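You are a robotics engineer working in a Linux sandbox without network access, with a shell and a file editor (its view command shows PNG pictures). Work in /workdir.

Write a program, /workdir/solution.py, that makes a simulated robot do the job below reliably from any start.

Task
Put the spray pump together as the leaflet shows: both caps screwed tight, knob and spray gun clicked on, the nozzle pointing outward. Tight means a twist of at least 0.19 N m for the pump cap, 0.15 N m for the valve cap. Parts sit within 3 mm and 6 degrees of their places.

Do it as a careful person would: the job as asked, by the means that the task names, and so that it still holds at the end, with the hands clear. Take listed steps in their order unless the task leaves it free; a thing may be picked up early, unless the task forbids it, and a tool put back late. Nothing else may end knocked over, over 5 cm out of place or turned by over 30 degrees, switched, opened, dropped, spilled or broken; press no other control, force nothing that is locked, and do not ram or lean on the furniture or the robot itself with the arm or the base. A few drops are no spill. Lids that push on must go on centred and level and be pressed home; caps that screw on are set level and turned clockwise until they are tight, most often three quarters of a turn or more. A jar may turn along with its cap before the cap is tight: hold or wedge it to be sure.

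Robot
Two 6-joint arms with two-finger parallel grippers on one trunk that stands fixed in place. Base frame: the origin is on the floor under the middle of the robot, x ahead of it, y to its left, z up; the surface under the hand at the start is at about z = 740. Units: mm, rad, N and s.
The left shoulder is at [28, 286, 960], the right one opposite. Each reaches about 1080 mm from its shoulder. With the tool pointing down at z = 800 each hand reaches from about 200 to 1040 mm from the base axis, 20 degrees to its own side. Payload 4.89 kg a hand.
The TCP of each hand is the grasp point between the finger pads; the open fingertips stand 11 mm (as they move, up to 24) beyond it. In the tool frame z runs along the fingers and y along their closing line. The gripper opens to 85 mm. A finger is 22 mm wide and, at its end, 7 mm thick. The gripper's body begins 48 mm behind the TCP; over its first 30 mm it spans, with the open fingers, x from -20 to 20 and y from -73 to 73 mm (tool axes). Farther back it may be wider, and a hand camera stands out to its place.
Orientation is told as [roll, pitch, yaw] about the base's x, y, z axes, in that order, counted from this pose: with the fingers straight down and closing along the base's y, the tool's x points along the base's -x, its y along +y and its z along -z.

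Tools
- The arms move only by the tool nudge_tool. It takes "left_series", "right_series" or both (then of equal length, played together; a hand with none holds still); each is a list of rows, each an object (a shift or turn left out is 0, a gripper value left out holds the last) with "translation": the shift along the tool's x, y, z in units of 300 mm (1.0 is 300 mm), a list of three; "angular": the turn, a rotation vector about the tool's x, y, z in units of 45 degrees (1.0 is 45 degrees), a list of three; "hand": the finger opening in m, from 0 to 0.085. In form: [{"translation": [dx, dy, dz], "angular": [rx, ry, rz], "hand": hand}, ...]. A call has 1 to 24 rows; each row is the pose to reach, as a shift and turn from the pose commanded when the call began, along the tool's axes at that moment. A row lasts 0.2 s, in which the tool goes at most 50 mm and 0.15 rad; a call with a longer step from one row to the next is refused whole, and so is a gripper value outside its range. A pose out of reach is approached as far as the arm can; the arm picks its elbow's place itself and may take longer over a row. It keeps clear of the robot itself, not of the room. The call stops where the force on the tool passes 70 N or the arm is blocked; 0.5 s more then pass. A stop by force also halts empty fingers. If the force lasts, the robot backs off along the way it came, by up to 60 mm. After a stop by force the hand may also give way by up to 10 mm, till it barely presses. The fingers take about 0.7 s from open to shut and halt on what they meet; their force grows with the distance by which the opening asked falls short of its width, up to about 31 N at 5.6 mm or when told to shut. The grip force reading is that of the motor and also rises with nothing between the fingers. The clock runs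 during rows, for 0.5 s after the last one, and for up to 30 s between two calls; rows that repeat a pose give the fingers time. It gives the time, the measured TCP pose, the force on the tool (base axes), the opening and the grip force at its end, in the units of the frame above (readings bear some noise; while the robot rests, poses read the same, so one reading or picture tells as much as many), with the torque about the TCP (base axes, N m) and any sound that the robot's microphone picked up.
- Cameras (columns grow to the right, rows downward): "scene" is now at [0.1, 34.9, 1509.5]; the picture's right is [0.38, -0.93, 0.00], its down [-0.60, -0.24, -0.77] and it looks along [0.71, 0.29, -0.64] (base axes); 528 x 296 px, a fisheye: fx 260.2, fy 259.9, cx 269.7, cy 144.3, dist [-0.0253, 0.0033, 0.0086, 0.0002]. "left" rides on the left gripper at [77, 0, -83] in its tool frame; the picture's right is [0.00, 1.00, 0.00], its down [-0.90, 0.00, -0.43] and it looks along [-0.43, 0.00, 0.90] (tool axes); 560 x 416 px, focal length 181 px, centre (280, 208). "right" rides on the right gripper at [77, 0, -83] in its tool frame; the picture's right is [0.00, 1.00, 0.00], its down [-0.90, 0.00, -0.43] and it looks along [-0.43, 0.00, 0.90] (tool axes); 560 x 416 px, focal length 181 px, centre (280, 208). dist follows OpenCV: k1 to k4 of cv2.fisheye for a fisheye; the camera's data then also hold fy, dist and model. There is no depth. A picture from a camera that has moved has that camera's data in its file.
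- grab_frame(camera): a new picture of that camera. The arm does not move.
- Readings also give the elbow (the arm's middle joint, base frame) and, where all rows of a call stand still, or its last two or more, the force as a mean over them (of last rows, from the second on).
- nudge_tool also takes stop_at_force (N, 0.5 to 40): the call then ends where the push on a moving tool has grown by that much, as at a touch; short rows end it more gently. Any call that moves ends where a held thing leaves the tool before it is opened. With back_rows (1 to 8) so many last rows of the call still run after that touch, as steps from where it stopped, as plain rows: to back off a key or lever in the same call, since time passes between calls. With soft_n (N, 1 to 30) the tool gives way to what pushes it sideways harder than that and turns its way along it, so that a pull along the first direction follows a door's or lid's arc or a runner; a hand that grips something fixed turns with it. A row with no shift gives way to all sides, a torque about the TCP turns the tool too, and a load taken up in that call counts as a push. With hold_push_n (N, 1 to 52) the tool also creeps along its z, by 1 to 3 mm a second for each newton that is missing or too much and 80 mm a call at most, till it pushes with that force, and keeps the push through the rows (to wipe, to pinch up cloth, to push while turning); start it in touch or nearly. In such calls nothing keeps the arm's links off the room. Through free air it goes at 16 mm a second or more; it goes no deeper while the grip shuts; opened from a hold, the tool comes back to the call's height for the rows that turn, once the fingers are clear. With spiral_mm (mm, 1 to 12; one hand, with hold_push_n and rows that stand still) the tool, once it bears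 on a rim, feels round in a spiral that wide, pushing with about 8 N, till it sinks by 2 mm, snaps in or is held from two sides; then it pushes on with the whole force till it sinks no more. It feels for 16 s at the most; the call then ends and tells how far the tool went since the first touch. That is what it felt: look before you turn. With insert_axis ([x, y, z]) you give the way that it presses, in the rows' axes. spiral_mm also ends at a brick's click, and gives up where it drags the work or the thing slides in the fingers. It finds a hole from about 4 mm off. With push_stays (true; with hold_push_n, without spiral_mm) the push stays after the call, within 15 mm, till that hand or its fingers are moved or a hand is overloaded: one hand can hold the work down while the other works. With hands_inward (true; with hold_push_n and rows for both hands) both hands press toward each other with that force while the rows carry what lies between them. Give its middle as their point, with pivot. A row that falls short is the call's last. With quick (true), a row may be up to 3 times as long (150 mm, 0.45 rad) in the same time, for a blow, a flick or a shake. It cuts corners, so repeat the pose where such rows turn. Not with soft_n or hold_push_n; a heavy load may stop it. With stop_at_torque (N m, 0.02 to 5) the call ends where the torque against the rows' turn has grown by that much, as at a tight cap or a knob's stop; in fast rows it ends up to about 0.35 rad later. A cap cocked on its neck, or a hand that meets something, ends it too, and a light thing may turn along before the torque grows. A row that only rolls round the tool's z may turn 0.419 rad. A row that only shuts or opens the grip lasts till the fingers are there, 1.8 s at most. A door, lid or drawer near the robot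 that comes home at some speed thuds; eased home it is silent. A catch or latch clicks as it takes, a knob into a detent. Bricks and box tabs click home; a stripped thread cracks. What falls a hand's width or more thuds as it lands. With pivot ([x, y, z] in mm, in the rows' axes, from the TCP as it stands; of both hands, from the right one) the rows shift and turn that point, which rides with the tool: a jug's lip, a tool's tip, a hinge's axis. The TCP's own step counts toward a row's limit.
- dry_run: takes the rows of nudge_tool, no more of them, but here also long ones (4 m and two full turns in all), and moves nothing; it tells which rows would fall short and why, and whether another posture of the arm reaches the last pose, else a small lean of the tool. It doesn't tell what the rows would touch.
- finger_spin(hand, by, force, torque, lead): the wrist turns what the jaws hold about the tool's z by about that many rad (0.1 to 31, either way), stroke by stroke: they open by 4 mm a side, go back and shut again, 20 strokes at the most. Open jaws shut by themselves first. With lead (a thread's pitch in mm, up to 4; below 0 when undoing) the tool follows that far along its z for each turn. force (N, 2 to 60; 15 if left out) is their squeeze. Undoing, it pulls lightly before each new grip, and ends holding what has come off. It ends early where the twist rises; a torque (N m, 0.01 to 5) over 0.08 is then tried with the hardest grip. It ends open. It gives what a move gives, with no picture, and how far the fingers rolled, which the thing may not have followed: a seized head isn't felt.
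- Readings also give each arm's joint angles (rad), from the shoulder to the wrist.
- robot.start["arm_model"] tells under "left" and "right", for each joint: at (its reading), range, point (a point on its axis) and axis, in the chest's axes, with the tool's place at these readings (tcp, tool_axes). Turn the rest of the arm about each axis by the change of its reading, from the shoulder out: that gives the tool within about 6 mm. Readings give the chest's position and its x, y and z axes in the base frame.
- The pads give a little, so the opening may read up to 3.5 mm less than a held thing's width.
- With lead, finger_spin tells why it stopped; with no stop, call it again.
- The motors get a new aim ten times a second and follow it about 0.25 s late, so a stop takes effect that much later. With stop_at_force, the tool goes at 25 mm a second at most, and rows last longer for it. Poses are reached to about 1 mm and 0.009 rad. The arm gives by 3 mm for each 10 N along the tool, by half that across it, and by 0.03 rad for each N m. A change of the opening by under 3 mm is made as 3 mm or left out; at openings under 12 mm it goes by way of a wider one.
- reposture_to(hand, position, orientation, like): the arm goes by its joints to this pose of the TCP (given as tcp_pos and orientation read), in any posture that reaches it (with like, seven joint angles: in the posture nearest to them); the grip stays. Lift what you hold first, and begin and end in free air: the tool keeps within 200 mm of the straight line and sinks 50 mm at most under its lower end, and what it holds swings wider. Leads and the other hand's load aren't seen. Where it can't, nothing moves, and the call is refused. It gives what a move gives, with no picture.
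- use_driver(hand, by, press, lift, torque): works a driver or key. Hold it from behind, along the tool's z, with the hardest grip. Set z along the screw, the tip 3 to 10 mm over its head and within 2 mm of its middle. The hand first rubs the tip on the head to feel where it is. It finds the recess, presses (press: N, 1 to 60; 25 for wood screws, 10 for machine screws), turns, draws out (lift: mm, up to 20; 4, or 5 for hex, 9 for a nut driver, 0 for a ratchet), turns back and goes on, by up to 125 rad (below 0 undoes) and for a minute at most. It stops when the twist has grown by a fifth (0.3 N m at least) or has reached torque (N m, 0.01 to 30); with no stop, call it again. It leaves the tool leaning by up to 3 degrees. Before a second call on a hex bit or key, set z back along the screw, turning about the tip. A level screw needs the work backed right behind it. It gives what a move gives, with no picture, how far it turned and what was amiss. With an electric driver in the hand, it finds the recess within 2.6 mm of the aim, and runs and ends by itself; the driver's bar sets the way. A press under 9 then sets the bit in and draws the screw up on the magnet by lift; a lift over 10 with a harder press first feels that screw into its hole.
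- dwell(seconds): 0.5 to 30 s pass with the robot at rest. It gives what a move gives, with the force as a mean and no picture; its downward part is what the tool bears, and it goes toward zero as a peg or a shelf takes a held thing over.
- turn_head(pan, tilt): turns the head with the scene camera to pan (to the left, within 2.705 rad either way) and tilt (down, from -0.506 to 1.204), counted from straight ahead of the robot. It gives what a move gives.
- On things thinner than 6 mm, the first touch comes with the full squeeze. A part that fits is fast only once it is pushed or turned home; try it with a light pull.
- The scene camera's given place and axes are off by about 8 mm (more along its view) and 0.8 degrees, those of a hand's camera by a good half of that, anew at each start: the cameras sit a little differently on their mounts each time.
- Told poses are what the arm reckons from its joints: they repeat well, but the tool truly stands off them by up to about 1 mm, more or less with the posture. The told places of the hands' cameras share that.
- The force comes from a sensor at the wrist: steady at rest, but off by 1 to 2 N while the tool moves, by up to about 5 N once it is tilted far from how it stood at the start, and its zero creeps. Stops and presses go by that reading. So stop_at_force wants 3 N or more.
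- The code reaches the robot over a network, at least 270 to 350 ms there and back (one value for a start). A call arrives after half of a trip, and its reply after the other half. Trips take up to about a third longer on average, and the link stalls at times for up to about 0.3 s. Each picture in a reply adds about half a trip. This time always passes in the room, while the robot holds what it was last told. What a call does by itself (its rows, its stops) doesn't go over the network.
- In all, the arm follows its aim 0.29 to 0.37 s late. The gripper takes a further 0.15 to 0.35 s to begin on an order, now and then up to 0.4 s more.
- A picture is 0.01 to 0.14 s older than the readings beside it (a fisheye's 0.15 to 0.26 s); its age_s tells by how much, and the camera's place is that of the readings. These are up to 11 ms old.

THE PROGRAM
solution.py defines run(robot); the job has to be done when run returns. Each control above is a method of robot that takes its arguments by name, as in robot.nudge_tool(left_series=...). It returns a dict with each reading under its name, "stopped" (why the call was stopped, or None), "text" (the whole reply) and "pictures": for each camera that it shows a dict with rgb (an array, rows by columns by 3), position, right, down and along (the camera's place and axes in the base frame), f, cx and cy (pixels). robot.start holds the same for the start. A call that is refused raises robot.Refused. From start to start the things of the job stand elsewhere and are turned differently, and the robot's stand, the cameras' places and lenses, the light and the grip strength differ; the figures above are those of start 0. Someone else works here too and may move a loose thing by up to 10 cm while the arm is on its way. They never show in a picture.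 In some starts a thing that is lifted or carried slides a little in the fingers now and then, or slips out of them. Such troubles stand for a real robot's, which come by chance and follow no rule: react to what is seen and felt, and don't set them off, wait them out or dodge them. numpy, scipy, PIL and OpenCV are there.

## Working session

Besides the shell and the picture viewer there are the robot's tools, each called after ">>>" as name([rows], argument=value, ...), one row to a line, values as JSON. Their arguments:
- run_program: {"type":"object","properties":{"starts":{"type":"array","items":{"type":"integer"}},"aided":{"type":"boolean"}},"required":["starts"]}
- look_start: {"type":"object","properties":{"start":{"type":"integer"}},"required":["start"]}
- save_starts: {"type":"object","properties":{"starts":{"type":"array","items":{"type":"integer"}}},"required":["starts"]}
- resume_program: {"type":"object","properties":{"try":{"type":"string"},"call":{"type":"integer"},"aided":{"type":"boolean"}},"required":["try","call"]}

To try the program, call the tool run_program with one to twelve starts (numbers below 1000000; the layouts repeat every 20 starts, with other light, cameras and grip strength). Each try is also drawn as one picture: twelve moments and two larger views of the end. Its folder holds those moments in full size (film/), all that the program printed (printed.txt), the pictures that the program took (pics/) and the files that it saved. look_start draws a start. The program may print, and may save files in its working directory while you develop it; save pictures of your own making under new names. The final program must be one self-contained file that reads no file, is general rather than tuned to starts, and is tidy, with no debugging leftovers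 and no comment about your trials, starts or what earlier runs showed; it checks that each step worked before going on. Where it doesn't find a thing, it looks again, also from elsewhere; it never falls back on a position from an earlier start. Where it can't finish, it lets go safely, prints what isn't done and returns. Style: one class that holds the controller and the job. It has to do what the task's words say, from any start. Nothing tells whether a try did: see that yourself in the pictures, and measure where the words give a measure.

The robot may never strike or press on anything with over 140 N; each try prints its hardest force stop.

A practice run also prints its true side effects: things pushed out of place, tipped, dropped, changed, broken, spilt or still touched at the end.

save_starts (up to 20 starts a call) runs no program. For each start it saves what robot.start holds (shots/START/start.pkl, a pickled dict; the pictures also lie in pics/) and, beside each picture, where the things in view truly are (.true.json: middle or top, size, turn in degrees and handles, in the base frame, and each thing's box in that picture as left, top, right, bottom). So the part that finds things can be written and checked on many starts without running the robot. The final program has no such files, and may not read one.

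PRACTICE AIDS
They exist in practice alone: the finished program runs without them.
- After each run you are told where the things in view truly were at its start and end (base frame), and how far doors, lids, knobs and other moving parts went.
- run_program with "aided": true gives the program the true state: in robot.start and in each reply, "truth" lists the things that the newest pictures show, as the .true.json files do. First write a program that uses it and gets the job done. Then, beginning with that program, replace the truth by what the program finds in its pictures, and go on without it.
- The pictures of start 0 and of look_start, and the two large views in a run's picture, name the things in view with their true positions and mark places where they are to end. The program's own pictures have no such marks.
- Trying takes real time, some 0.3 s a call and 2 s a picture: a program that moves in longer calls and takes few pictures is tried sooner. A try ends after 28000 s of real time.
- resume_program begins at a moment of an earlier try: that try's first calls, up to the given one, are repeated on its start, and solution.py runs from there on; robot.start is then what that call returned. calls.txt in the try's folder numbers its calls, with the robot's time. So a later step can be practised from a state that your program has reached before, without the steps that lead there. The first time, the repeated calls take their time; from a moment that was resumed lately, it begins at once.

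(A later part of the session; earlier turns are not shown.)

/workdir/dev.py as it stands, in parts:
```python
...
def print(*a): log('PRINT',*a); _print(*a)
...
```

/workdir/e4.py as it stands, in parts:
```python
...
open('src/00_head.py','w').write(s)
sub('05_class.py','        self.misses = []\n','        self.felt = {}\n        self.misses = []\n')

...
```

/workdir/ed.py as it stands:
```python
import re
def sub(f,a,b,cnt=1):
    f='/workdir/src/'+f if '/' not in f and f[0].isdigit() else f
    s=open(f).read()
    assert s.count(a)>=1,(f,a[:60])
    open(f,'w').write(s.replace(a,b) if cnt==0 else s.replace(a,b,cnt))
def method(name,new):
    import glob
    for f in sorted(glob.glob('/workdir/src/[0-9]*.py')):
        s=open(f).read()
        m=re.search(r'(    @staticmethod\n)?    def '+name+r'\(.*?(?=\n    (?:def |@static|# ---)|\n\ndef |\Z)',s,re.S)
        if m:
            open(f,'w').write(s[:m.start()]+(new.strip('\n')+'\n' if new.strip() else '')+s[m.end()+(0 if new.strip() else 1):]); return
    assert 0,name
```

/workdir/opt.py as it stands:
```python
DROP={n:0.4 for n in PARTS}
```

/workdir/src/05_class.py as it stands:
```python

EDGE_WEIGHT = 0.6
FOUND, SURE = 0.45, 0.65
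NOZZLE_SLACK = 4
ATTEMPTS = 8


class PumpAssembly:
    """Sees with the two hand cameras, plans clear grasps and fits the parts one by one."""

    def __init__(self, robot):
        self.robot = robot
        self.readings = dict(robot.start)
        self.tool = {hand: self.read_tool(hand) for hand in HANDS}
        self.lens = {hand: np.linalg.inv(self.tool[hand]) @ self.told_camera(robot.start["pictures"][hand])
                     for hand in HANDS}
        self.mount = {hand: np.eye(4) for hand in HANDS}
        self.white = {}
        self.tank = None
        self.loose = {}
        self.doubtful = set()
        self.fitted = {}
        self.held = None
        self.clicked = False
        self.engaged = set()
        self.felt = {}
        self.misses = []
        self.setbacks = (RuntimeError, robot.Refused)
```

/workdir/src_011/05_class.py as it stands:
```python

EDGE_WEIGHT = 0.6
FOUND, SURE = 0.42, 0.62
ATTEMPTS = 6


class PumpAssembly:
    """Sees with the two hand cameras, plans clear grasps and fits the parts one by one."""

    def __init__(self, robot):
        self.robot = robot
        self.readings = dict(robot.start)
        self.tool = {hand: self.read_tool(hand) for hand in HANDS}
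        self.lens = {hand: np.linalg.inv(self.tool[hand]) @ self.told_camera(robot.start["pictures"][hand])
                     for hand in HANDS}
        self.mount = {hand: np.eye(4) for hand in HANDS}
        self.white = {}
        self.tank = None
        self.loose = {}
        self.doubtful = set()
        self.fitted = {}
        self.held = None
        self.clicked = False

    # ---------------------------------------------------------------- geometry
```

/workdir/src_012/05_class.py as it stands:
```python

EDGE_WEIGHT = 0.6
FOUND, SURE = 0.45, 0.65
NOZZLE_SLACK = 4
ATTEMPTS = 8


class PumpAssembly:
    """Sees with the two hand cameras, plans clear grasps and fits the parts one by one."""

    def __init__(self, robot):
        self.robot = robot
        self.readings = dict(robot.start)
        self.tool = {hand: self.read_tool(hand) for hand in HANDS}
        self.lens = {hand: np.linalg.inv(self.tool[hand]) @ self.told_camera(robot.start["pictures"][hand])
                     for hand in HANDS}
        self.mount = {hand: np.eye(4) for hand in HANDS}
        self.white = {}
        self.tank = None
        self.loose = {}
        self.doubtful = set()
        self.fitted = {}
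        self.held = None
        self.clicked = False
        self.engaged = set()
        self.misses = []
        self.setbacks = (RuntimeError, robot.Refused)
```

>>> run_program(starts=[14,15,16,17,1,2,5,6,0,11,18,7], aided=true)

```text
start 14: the program ran to its end; ended at 149 s after 60 calls; force stops 0; side effects: pump valve is still touched; picture: runs/014_start14/film.png
truly, at the start (base frame, mm): neck gasket middle [429.0, 281.0, 758.0], turned 60.0 degrees; pump barrel middle [585.0, 225.0, 806.0], turned 57.0 degrees; pump piston middle [645.0, 360.0, 819.0], turned -90.0 degrees; suction tube middle [645.0, -130.0, 820.0], turned -90.0 degrees; relief valve middle [691.0, -224.0, 767.0], turned -28.0 degrees; pump cap middle [488.0, 417.0, 772.0], turned 150.0 degrees; pump knob middle [493.0, -294.0, 769.0], turned 55.0 degrees; spray gun middle [492.0, -221.0, 764.0], turned 8.0 degrees; valve cap middle [457.0, 175.0, 766.0], turned -49.0 degrees; pump tank middle [585.0, 70.0, 820.0], turned -90.0 degrees; spray pump board middle [565.0, 70.0, 776.0], turned -90.0 degrees; spray pump leaflet middle [886.0, 142.0, 873.0], turned -87.0 degrees
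truly, at the end (base frame, mm): neck gasket middle [429.0, 281.0, 758.0], turned 60.0 degrees; pump barrel middle [585.0, 225.0, 806.0], turned 57.0 degrees; pump piston middle [645.0, 360.0, 819.0], turned -90.0 degrees; suction tube middle [645.0, -130.0, 820.0], turned -90.0 degrees; relief valve middle [691.0, -225.0, 767.0], turned -28.0 degrees; pump cap middle [488.0, 417.0, 772.0], turned 150.0 degrees; pump knob middle [493.0, -294.0, 769.0], turned 55.0 degrees; spray gun middle [492.0, -221.0, 764.0], turned 8.0 degrees; valve cap middle [457.0, 175.0, 766.0], turned -49.0 degrees; pump tank middle [585.0, 70.0, 820.0], turned -90.0 degrees; spray pump board middle [565.0, 70.0, 776.0], turned -90.0 degrees; spray pump leaflet middle [886.0, 142.0, 873.0], turned -87.0 degrees; tile scrubber board middle [532.0, 70.0, 522.0], turned -90.0 degrees
tempt(name, self.install, name):
       ~~~~~~~~~~~~^^^^^^^^^^^^^^^^^^^^^^^^^^
  File "solution.py", line 1575, in attempt
    step(*arguments)
    ~~~~^^^^^^^^^^^^
  File "solution.py", line 1710, in install
    try: super().install(n)
         ~~~~~~~~~~~~~~~^^^
  File "solution.py", line 1541, in install
    self.go(hand, self.raised(self.tool[hand], self.bulk(hand)))
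    ~~~~~~~^^^^^^^^^^^^^^^^^^^^^^^^^^^^^^^^^^^^^^^^^^^^^^^^^^^^^
  File "solution.py", line 877, in go
    stride = min(stride, CARRY_STRIDE)
                         ^^^^^^^^^^^^
NameError: name 'CARRY_STRIDE' is not defined

start 15: the program ran to its end; ended at 154 s after 60 calls; force stops 0; side effects: pump valve is still touched; picture: runs/014_start15/film.png
truly, at the start (base frame, mm): neck gasket middle [705.0, 291.0, 758.0], turned -112.0 degrees; pump barrel middle [707.0, 489.0, 806.0], turned 169.0 degrees; pump piston middle [745.0, 410.0, 819.0], turned -90.0 degrees; suction tube middle [745.0, -80.0, 820.0], turned -90.0 degrees; relief valve middle [787.0, -134.0, 767.0], turned -105.0 degrees; pump cap middle [792.0, 274.0, 772.0], turned 119.0 degrees; pump knob middle [688.0, -221.0, 769.0], turned -20.0 degrees; spray gun middle [687.0, -157.0, 764.0], turned 16.0 degrees; valve cap middle [551.0, -152.0, 766.0], turned -153.0 degrees; pump tank middle [685.0, 120.0, 820.0], turned -90.0 degrees; spray pump board middle [665.0, 120.0, 776.0], turned -90.0 degrees
truly, at the end (base frame, mm): neck gasket middle [705.0, 291.0, 758.0], turned -112.0 degrees; pump barrel middle [707.0, 489.0, 806.0], turned 169.0 degrees; pump piston middle [745.0, 410.0, 819.0], turned -90.0 degrees; suction tube middle [745.0, -80.0, 820.0], turned -90.0 degrees; relief valve middle [787.0, -134.0, 767.0], turned -105.0 degrees; pump cap middle [792.0, 274.0, 772.0], turned 119.0 degrees; pump knob middle [688.0, -221.0, 769.0], turned -20.0 degrees; spray gun middle [687.0, -157.0, 764.0], turned 16.0 degrees; valve cap middle [551.0, -152.0, 766.0], turned -153.0 degrees; pump tank middle [685.0, 120.0, 820.0], turned -90.0 degrees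; spray pump board middle [665.0, 120.0, 776.0], turned -90.0 degrees; scrubbing disc middle [537.0, -100.0, 527.0], turned -90.0 degrees; scrubbing disc middle [537.0, -190.0, 527.0], turned -90.0 degrees; spray pump leaflet middle [998.0, 195.0, 873.0], turned -101.0 degrees; tile scrubber board middle [632.0, 120.0, 522.0], turned -90.0 degrees
truly, parts that move: teal card box right side turns from 90 (shut) to 0 (open) degrees: 0 at the start, 0 to 0 on the way, 0 at the end
tempt(name, self.install, name):
       ~~~~~~~~~~~~^^^^^^^^^^^^^^^^^^^^^^^^^^
  File "solution.py", line 1575, in attempt
    step(*arguments)
    ~~~~^^^^^^^^^^^^
  File "solution.py", line 1710, in install
    try: super().install(n)
         ~~~~~~~~~~~~~~~^^^
  File "solution.py", line 1541, in install
    self.go(hand, self.raised(self.tool[hand], self.bulk(hand)))
    ~~~~~~~^^^^^^^^^^^^^^^^^^^^^^^^^^^^^^^^^^^^^^^^^^^^^^^^^^^^^
  File "solution.py", line 877, in go
    stride = min(stride, CARRY_STRIDE)
                         ^^^^^^^^^^^^
NameError: name 'CARRY_STRIDE' is not defined

start 16: the program ran to its end; ended at 150 s after 60 calls; force stops 0; side effects: pump valve is still touched; picture: runs/014_start16/film.png
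truly, at the start (base frame, mm): neck gasket middle [662.0, 329.0, 758.0], turned 137.0 degrees; pump barrel middle [753.0, 92.0, 806.0], turned -47.0 degrees; pump piston middle [695.0, 260.0, 819.0], turned -90.0 degrees; suction tube middle [695.0, -230.0, 820.0], turned -90.0 degrees; relief valve middle [632.0, -377.0, 767.0], turned 5.0 degrees; pump cap middle [512.0, 151.0, 772.0], turned -162.0 degrees; pump knob middle [733.0, -338.0, 769.0], turned -72.0 degrees; spray gun middle [613.0, -279.0, 764.0], turned 178.0 degrees; valve cap middle [661.0, -415.0, 766.0], turned -164.0 degrees; pump tank middle [635.0, -30.0, 820.0], turned -90.0 degrees; spray pump board middle [615.0, -30.0, 776.0], turned -90.0 degrees
truly, at the end (base frame, mm): neck gasket middle [662.0, 329.0, 758.0], turned 137.0 degrees; pump barrel middle [753.0, 92.0, 806.0], turned -47.0 degrees; pump piston middle [695.0, 260.0, 819.0], turned -90.0 degrees; suction tube middle [695.0, -230.0, 820.0], turned -90.0 degrees; relief valve middle [632.0, -379.0, 767.0], turned 3.0 degrees; pump cap middle [512.0, 151.0, 772.0], turned -162.0 degrees; pump knob middle [733.0, -338.0, 769.0], turned -72.0 degrees; spray gun middle [613.0, -279.0, 764.0], turned 178.0 degrees; valve cap middle [661.0, -415.0, 766.0], turned -164.0 degrees; pump tank middle [635.0, -30.0, 820.0], turned -90.0 degrees; spray pump board middle [615.0, -30.0, 776.0], turned -90.0 degrees
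tempt(name, self.install, name):
       ~~~~~~~~~~~~^^^^^^^^^^^^^^^^^^^^^^^^^^
  File "solution.py", line 1575, in attempt
    step(*arguments)
    ~~~~^^^^^^^^^^^^
  File "solution.py", line 1710, in install
    try: super().install(n)
         ~~~~~~~~~~~~~~~^^^
  File "solution.py", line 1541, in install
    self.go(hand, self.raised(self.tool[hand], self.bulk(hand)))
    ~~~~~~~^^^^^^^^^^^^^^^^^^^^^^^^^^^^^^^^^^^^^^^^^^^^^^^^^^^^^
  File "solution.py", line 877, in go
    stride = min(stride, CARRY_STRIDE)
                         ^^^^^^^^^^^^
NameError: name 'CARRY_STRIDE' is not defined

start 17: the program ran to its end; ended at 147 s after 60 calls; force stops 0; side effects: pump valve is still touched; picture: runs/014_start17/film.png
truly, at the start (base frame, mm): neck gasket middle [632.0, 74.0, 758.0], turned 89.0 degrees; pump barrel middle [652.0, 388.0, 806.0], turned 92.0 degrees; pump piston middle [595.0, 410.0, 819.0], turned -90.0 degrees; suction tube middle [595.0, -80.0, 820.0], turned -90.0 degrees; relief valve middle [593.0, -191.0, 767.0], turned 79.0 degrees; pump cap middle [406.0, 113.0, 772.0], turned 30.0 degrees; pump knob middle [511.0, -201.0, 769.0], turned -50.0 degrees; spray gun middle [535.0, -108.0, 764.0], turned 69.0 degrees; valve cap middle [403.0, -157.0, 766.0], turned -42.0 degrees; pump tank middle [535.0, 120.0, 820.0], turned -90.0 degrees; spray pump leaflet middle [819.0, 194.0, 873.0], turned -82.0 degrees; spray pump board middle [515.0, 120.0, 776.0], turned -90.0 degrees
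truly, at the end (base frame, mm): neck gasket middle [632.0, 74.0, 758.0], turned 89.0 degrees; pump barrel middle [652.0, 388.0, 806.0], turned 92.0 degrees; pump piston middle [595.0, 410.0, 819.0], turned -90.0 degrees; suction tube middle [595.0, -80.0, 820.0], turned -90.0 degrees; relief valve middle [593.0, -191.0, 767.0], turned 79.0 degrees; pump cap middle [406.0, 113.0, 772.0], turned 30.0 degrees; pump knob middle [511.0, -201.0, 769.0], turned -50.0 degrees; spray gun middle [535.0, -108.0, 764.0], turned 69.0 degrees; valve cap middle [403.0, -157.0, 766.0], turned -42.0 degrees; pump tank middle [535.0, 120.0, 820.0], turned -90.0 degrees; spray pump board middle [515.0, 120.0, 776.0], turned -90.0 degrees; tile scrubber board middle [482.0, 120.0, 522.0], turned -90.0 degrees; spray pump leaflet middle [819.0, 194.0, 873.0], turned -82.0 degrees
tempt(name, self.install, name):
       ~~~~~~~~~~~~^^^^^^^^^^^^^^^^^^^^^^^^^^
  File "solution.py", line 1575, in attempt
    step(*arguments)
    ~~~~^^^^^^^^^^^^
  File "solution.py", line 1710, in install
    try: super().install(n)
         ~~~~~~~~~~~~~~~^^^
  File "solution.py", line 1541, in install
    self.go(hand, self.raised(self.tool[hand], self.bulk(hand)))
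    ~~~~~~~^^^^^^^^^^^^^^^^^^^^^^^^^^^^^^^^^^^^^^^^^^^^^^^^^^^^^
  File "solution.py", line 877, in go
    stride = min(stride, CARRY_STRIDE)
                         ^^^^^^^^^^^^
NameError: name 'CARRY_STRIDE' is not defined

start 1: the program ran to its end; ended at 176 s after 76 calls; force stops 0; side effects: pump valve is still touched; picture: runs/014_start1/film.png
truly, at the start (base frame, mm): neck gasket middle [397.0, 12.0, 758.0], turned -149.0 degrees; pump barrel middle [367.0, 434.0, 806.0], turned 5.0 degrees; pump piston middle [595.0, 410.0, 819.0], turned -90.0 degrees; suction tube middle [595.0, -80.0, 820.0], turned -90.0 degrees; relief valve middle [530.0, -115.0, 767.0], turned 102.0 degrees; pump cap middle [379.0, 289.0, 772.0], turned 69.0 degrees; pump knob middle [434.0, -212.0, 769.0], turned -145.0 degrees; spray gun middle [509.0, -243.0, 764.0], turned -66.0 degrees; valve cap middle [429.0, -49.0, 766.0], turned -179.0 degrees; pump tank middle [535.0, 120.0, 820.0], turned -90.0 degrees; spray pump leaflet middle [836.0, 165.0, 873.0], turned -91.0 degrees; spray pump board middle [515.0, 120.0, 776.0], turned -90.0 degrees
truly, at the end (base frame, mm): neck gasket middle [397.0, 12.0, 758.0], turned -149.0 degrees; pump barrel middle [367.0, 434.0, 806.0], turned 5.0 degrees; pump piston middle [595.0, 410.0, 819.0], turned -90.0 degrees; suction tube middle [595.0, -80.0, 820.0], turned -90.0 degrees; relief valve middle [530.0, -116.0, 767.0], turned 102.0 degrees; pump cap middle [379.0, 289.0, 772.0], turned 69.0 degrees; pump knob middle [434.0, -212.0, 769.0], turned -145.0 degrees; spray gun middle [509.0, -243.0, 764.0], turned -66.0 degrees; valve cap middle [429.0, -49.0, 766.0], turned -179.0 degrees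; pump tank middle [535.0, 120.0, 820.0], turned -90.0 degrees; spray pump board middle [515.0, 120.0, 776.0], turned -90.0 degrees; tile scrubber board middle [482.0, 120.0, 522.0], turned -90.0 degrees; spray pump leaflet middle [836.0, 165.0, 873.0], turned -91.0 degrees
tempt(name, self.install, name):
       ~~~~~~~~~~~~^^^^^^^^^^^^^^^^^^^^^^^^^^
  File "solution.py", line 1575, in attempt
    step(*arguments)
    ~~~~^^^^^^^^^^^^
  File "solution.py", line 1710, in install
    try: super().install(n)
         ~~~~~~~~~~~~~~~^^^
  File "solution.py", line 1541, in install
    self.go(hand, self.raised(self.tool[hand], self.bulk(hand)))
    ~~~~~~~^^^^^^^^^^^^^^^^^^^^^^^^^^^^^^^^^^^^^^^^^^^^^^^^^^^^^
  File "solution.py", line 877, in go
    stride = min(stride, CARRY_STRIDE)
                         ^^^^^^^^^^^^
NameError: name 'CARRY_STRIDE' is not defined

start 2: the program ran to its end; ended at 143 s after 60 calls; force stops 0; side effects: pump valve is still touched; picture: runs/014_start2/film.png
truly, at the start (base frame, mm): neck gasket middle [460.0, 177.0, 758.0], turned -80.0 degrees; pump barrel middle [458.0, -49.0, 806.0], turned -73.0 degrees; pump piston middle [645.0, 260.0, 819.0], turned -90.0 degrees; suction tube middle [645.0, -230.0, 820.0], turned -90.0 degrees; relief valve middle [632.0, -344.0, 767.0], turned -176.0 degrees; pump cap middle [431.0, 58.0, 772.0], turned -133.0 degrees; pump knob middle [620.0, -289.0, 769.0], turned -97.0 degrees; spray gun middle [695.0, -376.0, 764.0], turned 45.0 degrees; valve cap middle [451.0, -167.0, 766.0], turned -99.0 degrees; pump tank middle [585.0, -30.0, 820.0], turned -90.0 degrees
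truly, at the end (base frame, mm): neck gasket middle [460.0, 177.0, 758.0], turned -80.0 degrees; pump barrel middle [458.0, -49.0, 806.0], turned -73.0 degrees; pump piston middle [645.0, 260.0, 819.0], turned -90.0 degrees; suction tube middle [645.0, -230.0, 820.0], turned -90.0 degrees; relief valve middle [632.0, -344.0, 767.0], turned -176.0 degrees; pump cap middle [431.0, 58.0, 772.0], turned -133.0 degrees; pump knob middle [620.0, -289.0, 769.0], turned -97.0 degrees; spray gun middle [695.0, -376.0, 764.0], turned 45.0 degrees; valve cap middle [451.0, -167.0, 766.0], turned -99.0 degrees; pump tank middle [585.0, -30.0, 820.0], turned -90.0 degrees; spray pump board middle [565.0, -30.0, 776.0], turned -90.0 degrees; spray pump leaflet middle [887.0, -56.0, 873.0], turned -85.0 degrees; tile scrubber board middle [532.0, -30.0, 522.0], turned -90.0 degrees
tempt(name, self.install, name):
       ~~~~~~~~~~~~^^^^^^^^^^^^^^^^^^^^^^^^^^
  File "solution.py", line 1575, in attempt
    step(*arguments)
    ~~~~^^^^^^^^^^^^
  File "solution.py", line 1710, in install
    try: super().install(n)
         ~~~~~~~~~~~~~~~^^^
  File "solution.py", line 1541, in install
    self.go(hand, self.raised(self.tool[hand], self.bulk(hand)))
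    ~~~~~~~^^^^^^^^^^^^^^^^^^^^^^^^^^^^^^^^^^^^^^^^^^^^^^^^^^^^^
  File "solution.py", line 877, in go
    stride = min(stride, CARRY_STRIDE)
                         ^^^^^^^^^^^^
NameError: name 'CARRY_STRIDE' is not defined

start 5: the program ran to its end; ended at 151 s after 60 calls; force stops 0; side effects: pump valve is still touched; picture: runs/014_start5/film.png
truly, at the start (base frame, mm): neck gasket middle [660.0, 300.0, 758.0], turned -173.0 degrees; pump barrel middle [761.0, 417.0, 806.0], turned -67.0 degrees; pump piston middle [695.0, 360.0, 819.0], turned -90.0 degrees; suction tube middle [695.0, -130.0, 820.0], turned -90.0 degrees; relief valve middle [627.0, -141.0, 767.0], turned -19.0 degrees; pump cap middle [482.0, 74.0, 772.0], turned -18.0 degrees; pump knob middle [606.0, -248.0, 769.0], turned -32.0 degrees; spray gun middle [712.0, -205.0, 764.0], turned 99.0 degrees; valve cap middle [486.0, -167.0, 766.0], turned 142.0 degrees; pump tank middle [635.0, 70.0, 820.0], turned -90.0 degrees; spray pump board middle [615.0, 70.0, 776.0], turned -90.0 degrees
truly, at the end (base frame, mm): neck gasket middle [660.0, 300.0, 758.0], turned -173.0 degrees; pump barrel middle [761.0, 417.0, 806.0], turned -67.0 degrees; pump piston middle [695.0, 360.0, 819.0], turned -90.0 degrees; suction tube middle [695.0, -130.0, 820.0], turned -90.0 degrees; relief valve middle [627.0, -142.0, 767.0], turned -18.0 degrees; pump cap middle [482.0, 74.0, 772.0], turned -18.0 degrees; pump knob middle [606.0, -248.0, 769.0], turned -32.0 degrees; spray gun middle [712.0, -205.0, 764.0], turned 99.0 degrees; valve cap middle [486.0, -167.0, 766.0], turned 142.0 degrees; pump tank middle [635.0, 70.0, 820.0], turned -90.0 degrees; spray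 pump board middle [615.0, 70.0, 776.0], turned -90.0 degrees; spray pump leaflet middle [939.0, -9.0, 873.0], turned -78.0 degrees; tile scrubber board middle [582.0, 70.0, 522.0], turned -90.0 degrees
tempt(name, self.install, name):
       ~~~~~~~~~~~~^^^^^^^^^^^^^^^^^^^^^^^^^^
  File "solution.py", line 1575, in attempt
    step(*arguments)
    ~~~~^^^^^^^^^^^^
  File "solution.py", line 1710, in install
    try: super().install(n)
         ~~~~~~~~~~~~~~~^^^
  File "solution.py", line 1541, in install
    self.go(hand, self.raised(self.tool[hand], self.bulk(hand)))
    ~~~~~~~^^^^^^^^^^^^^^^^^^^^^^^^^^^^^^^^^^^^^^^^^^^^^^^^^^^^^
  File "solution.py", line 877, in go
    stride = min(stride, CARRY_STRIDE)
                         ^^^^^^^^^^^^
NameError: name 'CARRY_STRIDE' is not defined

start 6: the program ran to its end; ended at 140 s after 60 calls; force stops 0; side effects: pump valve is still touched; picture: runs/014_start6/film.png
truly, at the start (base frame, mm): neck gasket middle [469.0, 275.0, 758.0], turned 117.0 degrees; pump barrel middle [508.0, 80.0, 806.0], turned 70.0 degrees; pump piston middle [695.0, 360.0, 819.0], turned -90.0 degrees; suction tube middle [695.0, -130.0, 820.0], turned -90.0 degrees; relief valve middle [753.0, -250.0, 767.0], turned 120.0 degrees; pump cap middle [472.0, 183.0, 772.0], turned 27.0 degrees; pump knob middle [520.0, -222.0, 769.0], turned -34.0 degrees; spray gun middle [671.0, -267.0, 764.0], turned 74.0 degrees; valve cap middle [494.0, -25.0, 766.0], turned -81.0 degrees; pump tank middle [635.0, 70.0, 820.0], turned -90.0 degrees; spray pump board middle [615.0, 70.0, 776.0], turned -90.0 degrees; spray pump leaflet middle [892.0, 163.0, 873.0], turned -91.0 degrees
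truly, at the end (base frame, mm): neck gasket middle [469.0, 275.0, 758.0], turned 117.0 degrees; pump barrel middle [508.0, 80.0, 806.0], turned 70.0 degrees; pump piston middle [695.0, 360.0, 819.0], turned -90.0 degrees; suction tube middle [695.0, -130.0, 820.0], turned -90.0 degrees; relief valve middle [753.0, -250.0, 767.0], turned 121.0 degrees; pump cap middle [472.0, 183.0, 772.0], turned 27.0 degrees; pump knob middle [520.0, -222.0, 769.0], turned -34.0 degrees; spray gun middle [671.0, -267.0, 764.0], turned 74.0 degrees; valve cap middle [494.0, -25.0, 766.0], turned -81.0 degrees; pump tank middle [635.0, 70.0, 820.0], turned -90.0 degrees; spray pump board middle [615.0, 70.0, 776.0], turned -90.0 degrees; spray pump leaflet middle [892.0, 163.0, 873.0], turned -91.0 degrees
tempt(name, self.install, name):
       ~~~~~~~~~~~~^^^^^^^^^^^^^^^^^^^^^^^^^^
  File "solution.py", line 1575, in attempt
    step(*arguments)
    ~~~~^^^^^^^^^^^^
  File "solution.py", line 1710, in install
    try: super().install(n)
         ~~~~~~~~~~~~~~~^^^
  File "solution.py", line 1541, in install
    self.go(hand, self.raised(self.tool[hand], self.bulk(hand)))
    ~~~~~~~^^^^^^^^^^^^^^^^^^^^^^^^^^^^^^^^^^^^^^^^^^^^^^^^^^^^^
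  File "solution.py", line 877, in go
    stride = min(stride, CARRY_STRIDE)
                         ^^^^^^^^^^^^
NameError: name 'CARRY_STRIDE' is not defined

start 0: the program ran to its end; ended at 153 s after 60 calls; force stops 0; side effects: pump valve is still touched; picture: runs/014_start0/film.png
truly, at the start (base frame, mm): neck gasket middle [530.0, 279.0, 758.0], turned 153.0 degrees; pump barrel middle [628.0, 155.0, 806.0], turned 177.0 degrees; pump piston middle [745.0, 310.0, 819.0], turned -90.0 degrees; suction tube middle [745.0, -180.0, 820.0], turned -90.0 degrees; relief valve middle [721.0, -226.0, 767.0], turned -7.0 degrees; pump cap middle [792.0, 94.0, 772.0], turned 125.0 degrees; pump knob middle [580.0, -336.0, 769.0], turned 14.0 degrees; spray gun middle [568.0, -183.0, 764.0], turned 166.0 degrees; valve cap middle [561.0, -62.0, 766.0], turned 6.0 degrees; pump tank middle [685.0, 20.0, 820.0], turned -90.0 degrees; spray pump board middle [665.0, 20.0, 776.0], turned -90.0 degrees
truly, at the end (base frame, mm): neck gasket middle [530.0, 279.0, 758.0], turned 153.0 degrees; pump barrel middle [628.0, 155.0, 806.0], turned 177.0 degrees; pump piston middle [745.0, 310.0, 819.0], turned -90.0 degrees; suction tube middle [745.0, -180.0, 820.0], turned -90.0 degrees; relief valve middle [722.0, -225.0, 767.0], turned -6.0 degrees; pump cap middle [792.0, 94.0, 772.0], turned 125.0 degrees; pump knob middle [580.0, -336.0, 769.0], turned 14.0 degrees; spray gun middle [568.0, -183.0, 764.0], turned 166.0 degrees; valve cap middle [561.0, -62.0, 766.0], turned 6.0 degrees; pump tank middle [685.0, 20.0, 820.0], turned -90.0 degrees; spray pump board middle [665.0, 20.0, 776.0], turned -90.0 degrees; spray pump leaflet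 middle [982.0, -24.0, 873.0], turned -81.0 degrees; tile scrubber board middle [632.0, 20.0, 522.0], turned -90.0 degrees; teal card box right side middle [523.0, 122.0, 636.0], turned to 0.0 degrees (shut 90.0, open 0.0)
truly, parts that move: teal card box right side turns from 90 (shut) to 0 (open) degrees: 0 at the start, 0 to 0 on the way, 0 at the end
tempt(name, self.install, name):
       ~~~~~~~~~~~~^^^^^^^^^^^^^^^^^^^^^^^^^^
  File "solution.py", line 1575, in attempt
    step(*arguments)
    ~~~~^^^^^^^^^^^^
  File "solution.py", line 1710, in install
    try: super().install(n)
         ~~~~~~~~~~~~~~~^^^
  File "solution.py", line 1541, in install
    self.go(hand, self.raised(self.tool[hand], self.bulk(hand)))
    ~~~~~~~^^^^^^^^^^^^^^^^^^^^^^^^^^^^^^^^^^^^^^^^^^^^^^^^^^^^^
  File "solution.py", line 877, in go
    stride = min(stride, CARRY_STRIDE)
                         ^^^^^^^^^^^^
NameError: name 'CARRY_STRIDE' is not defined

start 11: the program ran to its end; ended at 150 s after 60 calls; force stops 0; side effects: pump valve is still touched; picture: runs/014_start11/film.png
truly, at the start (base frame, mm): neck gasket middle [432.0, 136.0, 758.0], turned 115.0 degrees; pump barrel middle [630.0, 457.0, 806.0], turned -165.0 degrees; pump piston middle [645.0, 360.0, 819.0], turned -90.0 degrees; suction tube middle [645.0, -130.0, 820.0], turned -90.0 degrees; relief valve middle [556.0, -244.0, 767.0], turned 88.0 degrees; pump cap middle [451.0, 310.0, 772.0], turned -86.0 degrees; pump knob middle [587.0, -169.0, 769.0], turned -141.0 degrees; spray gun middle [663.0, -179.0, 764.0], turned 16.0 degrees; valve cap middle [488.0, -27.0, 766.0], turned 134.0 degrees; pump tank middle [585.0, 70.0, 820.0], turned -90.0 degrees; spray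 pump board middle [565.0, 70.0, 776.0], turned -90.0 degrees; spray pump leaflet middle [900.0, 95.0, 873.0], turned -106.0 degrees
truly, at the end (base frame, mm): neck gasket middle [432.0, 136.0, 758.0], turned 115.0 degrees; pump barrel middle [630.0, 457.0, 806.0], turned -165.0 degrees; pump piston middle [645.0, 360.0, 819.0], turned -90.0 degrees; suction tube middle [645.0, -130.0, 820.0], turned -90.0 degrees; relief valve middle [556.0, -244.0, 767.0], turned 88.0 degrees; pump cap middle [451.0, 310.0, 772.0], turned -86.0 degrees; pump knob middle [587.0, -169.0, 769.0], turned -141.0 degrees; spray gun middle [663.0, -179.0, 764.0], turned 16.0 degrees; valve cap middle [488.0, -27.0, 766.0], turned 134.0 degrees; pump tank middle [585.0, 70.0, 820.0], turned -90.0 degrees; spray pump board middle [565.0, 70.0, 776.0], turned -90.0 degrees; tile scrubber board middle [532.0, 70.0, 522.0], turned -90.0 degrees
tempt(name, self.install, name):
       ~~~~~~~~~~~~^^^^^^^^^^^^^^^^^^^^^^^^^^
  File "solution.py", line 1575, in attempt
    step(*arguments)
    ~~~~^^^^^^^^^^^^
  File "solution.py", line 1710, in install
    try: super().install(n)
         ~~~~~~~~~~~~~~~^^^
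  File "solution.py", line 1541, in install
    self.go(hand, self.raised(self.tool[hand], self.bulk(hand)))
    ~~~~~~~^^^^^^^^^^^^^^^^^^^^^^^^^^^^^^^^^^^^^^^^^^^^^^^^^^^^^
  File "solution.py", line 877, in go
    stride = min(stride, CARRY_STRIDE)
                         ^^^^^^^^^^^^
NameError: name 'CARRY_STRIDE' is not defined

start 18: the program ran to its end; ended at 180 s after 76 calls; force stops 0; side effects: pump valve is still touched; picture: runs/014_start18/film.png
truly, at the start (base frame, mm): neck gasket middle [527.0, -22.0, 758.0], turned -2.0 degrees; pump barrel middle [742.0, 96.0, 806.0], turned 164.0 degrees; pump piston middle [695.0, 260.0, 819.0], turned -90.0 degrees; suction tube middle [695.0, -230.0, 820.0], turned -90.0 degrees; relief valve middle [532.0, -361.0, 767.0], turned 121.0 degrees; pump cap middle [575.0, 209.0, 772.0], turned -80.0 degrees; pump knob middle [638.0, -220.0, 769.0], turned -113.0 degrees; spray gun middle [755.0, -295.0, 763.0], turned 1.0 degrees; valve cap middle [716.0, -123.0, 766.0], turned 13.0 degrees; pump tank middle [635.0, -30.0, 820.0], turned -90.0 degrees; spray pump board middle [615.0, -30.0, 776.0], turned -90.0 degrees
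truly, at the end (base frame, mm): neck gasket middle [527.0, -22.0, 758.0], turned -2.0 degrees; pump barrel middle [742.0, 96.0, 806.0], turned 164.0 degrees; pump piston middle [695.0, 260.0, 819.0], turned -90.0 degrees; suction tube middle [695.0, -230.0, 820.0], turned -90.0 degrees; relief valve middle [532.0, -361.0, 767.0], turned 121.0 degrees; pump cap middle [575.0, 209.0, 772.0], turned -80.0 degrees; pump knob middle [638.0, -220.0, 769.0], turned -113.0 degrees; spray gun middle [755.0, -295.0, 763.0], turned 1.0 degrees; valve cap middle [716.0, -123.0, 766.0], turned 13.0 degrees; spray pump board middle [615.0, -30.0, 776.0], turned -90.0 degrees; pump tank middle [635.0, -30.0, 820.0], turned -90.0 degrees; tile scrubber board middle [582.0, -30.0, 522.0], turned -90.0 degrees
tempt(name, self.install, name):
       ~~~~~~~~~~~~^^^^^^^^^^^^^^^^^^^^^^^^^^
  File "solution.py", line 1575, in attempt
    step(*arguments)
    ~~~~^^^^^^^^^^^^
  File "solution.py", line 1710, in install
    try: super().install(n)
         ~~~~~~~~~~~~~~~^^^
  File "solution.py", line 1541, in install
    self.go(hand, self.raised(self.tool[hand], self.bulk(hand)))
    ~~~~~~~^^^^^^^^^^^^^^^^^^^^^^^^^^^^^^^^^^^^^^^^^^^^^^^^^^^^^
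  File "solution.py", line 877, in go
    stride = min(stride, CARRY_STRIDE)
                         ^^^^^^^^^^^^
NameError: name 'CARRY_STRIDE' is not defined

start 7: the program ran to its end; ended at 148 s after 60 calls; force stops 0; side effects: pump valve is still touched; picture: runs/014_start7/film.png
truly, at the start (base frame, mm): neck gasket middle [735.0, 110.0, 758.0], turned 16.0 degrees; pump barrel middle [595.0, 508.0, 806.0], turned -5.0 degrees; pump piston middle [695.0, 410.0, 819.0], turned -90.0 degrees; suction tube middle [695.0, -80.0, 820.0], turned -90.0 degrees; relief valve middle [592.0, -125.0, 767.0], turned 166.0 degrees; pump cap middle [483.0, 473.0, 772.0], turned 102.0 degrees; pump knob middle [592.0, -177.0, 769.0], turned 150.0 degrees; spray gun middle [766.0, -156.0, 764.0], turned -63.0 degrees; valve cap middle [680.0, -39.0, 766.0], turned 2.0 degrees; pump tank middle [635.0, 120.0, 820.0], turned -90.0 degrees; spray pump leaflet middle [932.0, 235.0, 873.0], turned -79.0 degrees; spray pump board middle [615.0, 120.0, 776.0], turned -90.0 degrees
truly, at the end (base frame, mm): neck gasket middle [735.0, 110.0, 758.0], turned 16.0 degrees; pump barrel middle [595.0, 508.0, 806.0], turned -5.0 degrees; pump piston middle [695.0, 410.0, 819.0], turned -90.0 degrees; suction tube middle [695.0, -80.0, 820.0], turned -90.0 degrees; relief valve middle [592.0, -125.0, 767.0], turned 166.0 degrees; pump cap middle [483.0, 473.0, 772.0], turned 102.0 degrees; pump knob middle [592.0, -177.0, 769.0], turned 150.0 degrees; spray gun middle [766.0, -156.0, 764.0], turned -63.0 degrees; valve cap middle [680.0, -39.0, 766.0], turned 2.0 degrees; pump tank middle [635.0, 120.0, 820.0], turned -90.0 degrees; spray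 pump board middle [615.0, 120.0, 776.0], turned -90.0 degrees; tile scrubber board middle [582.0, 120.0, 522.0], turned -90.0 degrees
tempt(name, self.install, name):
       ~~~~~~~~~~~~^^^^^^^^^^^^^^^^^^^^^^^^^^
  File "solution.py", line 1575, in attempt
    step(*arguments)
    ~~~~^^^^^^^^^^^^
  File "solution.py", line 1710, in install
    try: super().install(n)
         ~~~~~~~~~~~~~~~^^^
  File "solution.py", line 1541, in install
    self.go(hand, self.raised(self.tool[hand], self.bulk(hand)))
    ~~~~~~~^^^^^^^^^^^^^^^^^^^^^^^^^^^^^^^^^^^^^^^^^^^^^^^^^^^^^
  File "solution.py", line 877, in go
    stride = min(stride, CARRY_STRIDE)
                         ^^^^^^^^^^^^
NameError: name 'CARRY_STRIDE' is not defined
```

```bash
cd /workdir && grep -n "NOZZLE_SLACK = \|SEARCH_AREA = \|LEAFLET_FOOT = " src/* && python3 - <<'EOF'
from ed import *
s=open('/workdir/src/05_class.py').read()
if 'CARRY_STRIDE' not in s:
    sub('05_class.py','NOZZLE_SLACK = 4\n','NOZZLE_SLACK = 4\nHEIGHT_SLACK = 2.2\nTIGHT_MARGIN = 1.8\nCARRY_STRIDE = 24\n')
EOF
cat > lint.py <<'EOF'
import ast,builtins,symtable,re,sys
src=open('/workdir/solution.py').read(); top=symtable.symtable(src,'s','exec')
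known={s.get_name() for s in top.get_symbols() if s.is_assigned() or s.is_imported() or s.is_namespace()}|set(dir(builtins))|{'RNG'}
def walk(t):
    for s in t.get_symbols():
        if s.is_global() and s.is_referenced() and s.get_name() not in known: print('UNDEFINED',s.get_name(),'in',t.get_name())
    for c in t.get_children(): walk(c)
walk(top)
tree=ast.parse(src); defs={}; attrs=set()
for n in ast.walk(tree):
    if isinstance(n,ast.ClassDef) and n.name=='PumpAssembly':
        cls=n
        for f in n.body:
            if isinstance(f,ast.FunctionDef):
                if f.name in defs: print('DUP',f.name)
                defs[f.name]=f
for n in ast.walk(cls):
    if isinstance(n,ast.Attribute) and isinstance(n.value,ast.Name) and n.value.id=='self' and isinstance(n.ctx,ast.Store): attrs.add(n.attr)
used=set()
for n in ast.walk(cls):
    if isinstance(n,ast.Attribute) and isinstance(n.value,ast.Name) and n.value.id=='self':
        used.add(n.attr)
        if n.attr not in defs and n.attr not in attrs: print('NO ATTR',n.attr,n.lineno)
    if isinstance(n,ast.Call) and isinstance(n.func,ast.Attribute) and isinstance(n.func.value,ast.Name) and n.func.value.id=='self' and n.func.attr in defs and not any(isinstance(a,ast.Starred) for a in n.args):
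        f=defs[n.func.attr]; k=len(f.args.args)-(not f.decorator_list); need=k-len(f.args.defaults)
        if len(n.args)+len(n.keywords)<need or (len(n.args)>k and not f.args.vararg): print('ARGS',n.func.attr,n.lineno)
print('unused:',set(defs)-used-{'__init__','assemble'})
if len(sys.argv)>1:
    for i,l in enumerate(src.split('\n')):
        if len(l)>120 and i<cls.end_lineno: print('LONG',i+1,len(l))
EOF
python3 build.py dev.py opt.py && python3 lint.py; rm -rf runs/014_*/pics runs/014_*/*.pkl; grep -h "rise\|cal " runs/014_start0/log.txt runs/014_start1/log.txt | cut -c1-120
```

```text
src/00_head.py:59:SEARCH_AREA = np.array([[-250.0, -540.0], [290.0, 540.0]])
src/00_head.py:60:LEAFLET_FOOT = 156
src/05_class.py:4:NOZZLE_SLACK = 4
unused: set()
[16 32s]  rise 0.7 relief valve
[17 34s] cal left [ 0.1 -0.7  0.3] yaw 0.00 [-2.4 -1.8 -7.4]
[33 68s]  rise -0.3 relief valve
[34 70s] cal right [0.1 0.5 0.1] yaw -0.07 [-1.  -2.5  3.1]
[16 33s]  rise -1.3 relief valve
[17 36s] cal left [-0.3  0.2  0.1] yaw 0.14 [-2.6 -6.8 10.3]
[33 70s]  rise 0.6 relief valve
[34 73s] cal right [-1.  -0.5 -0. ] yaw 0.26 [ -2.8  -4.1 -10.1]
```

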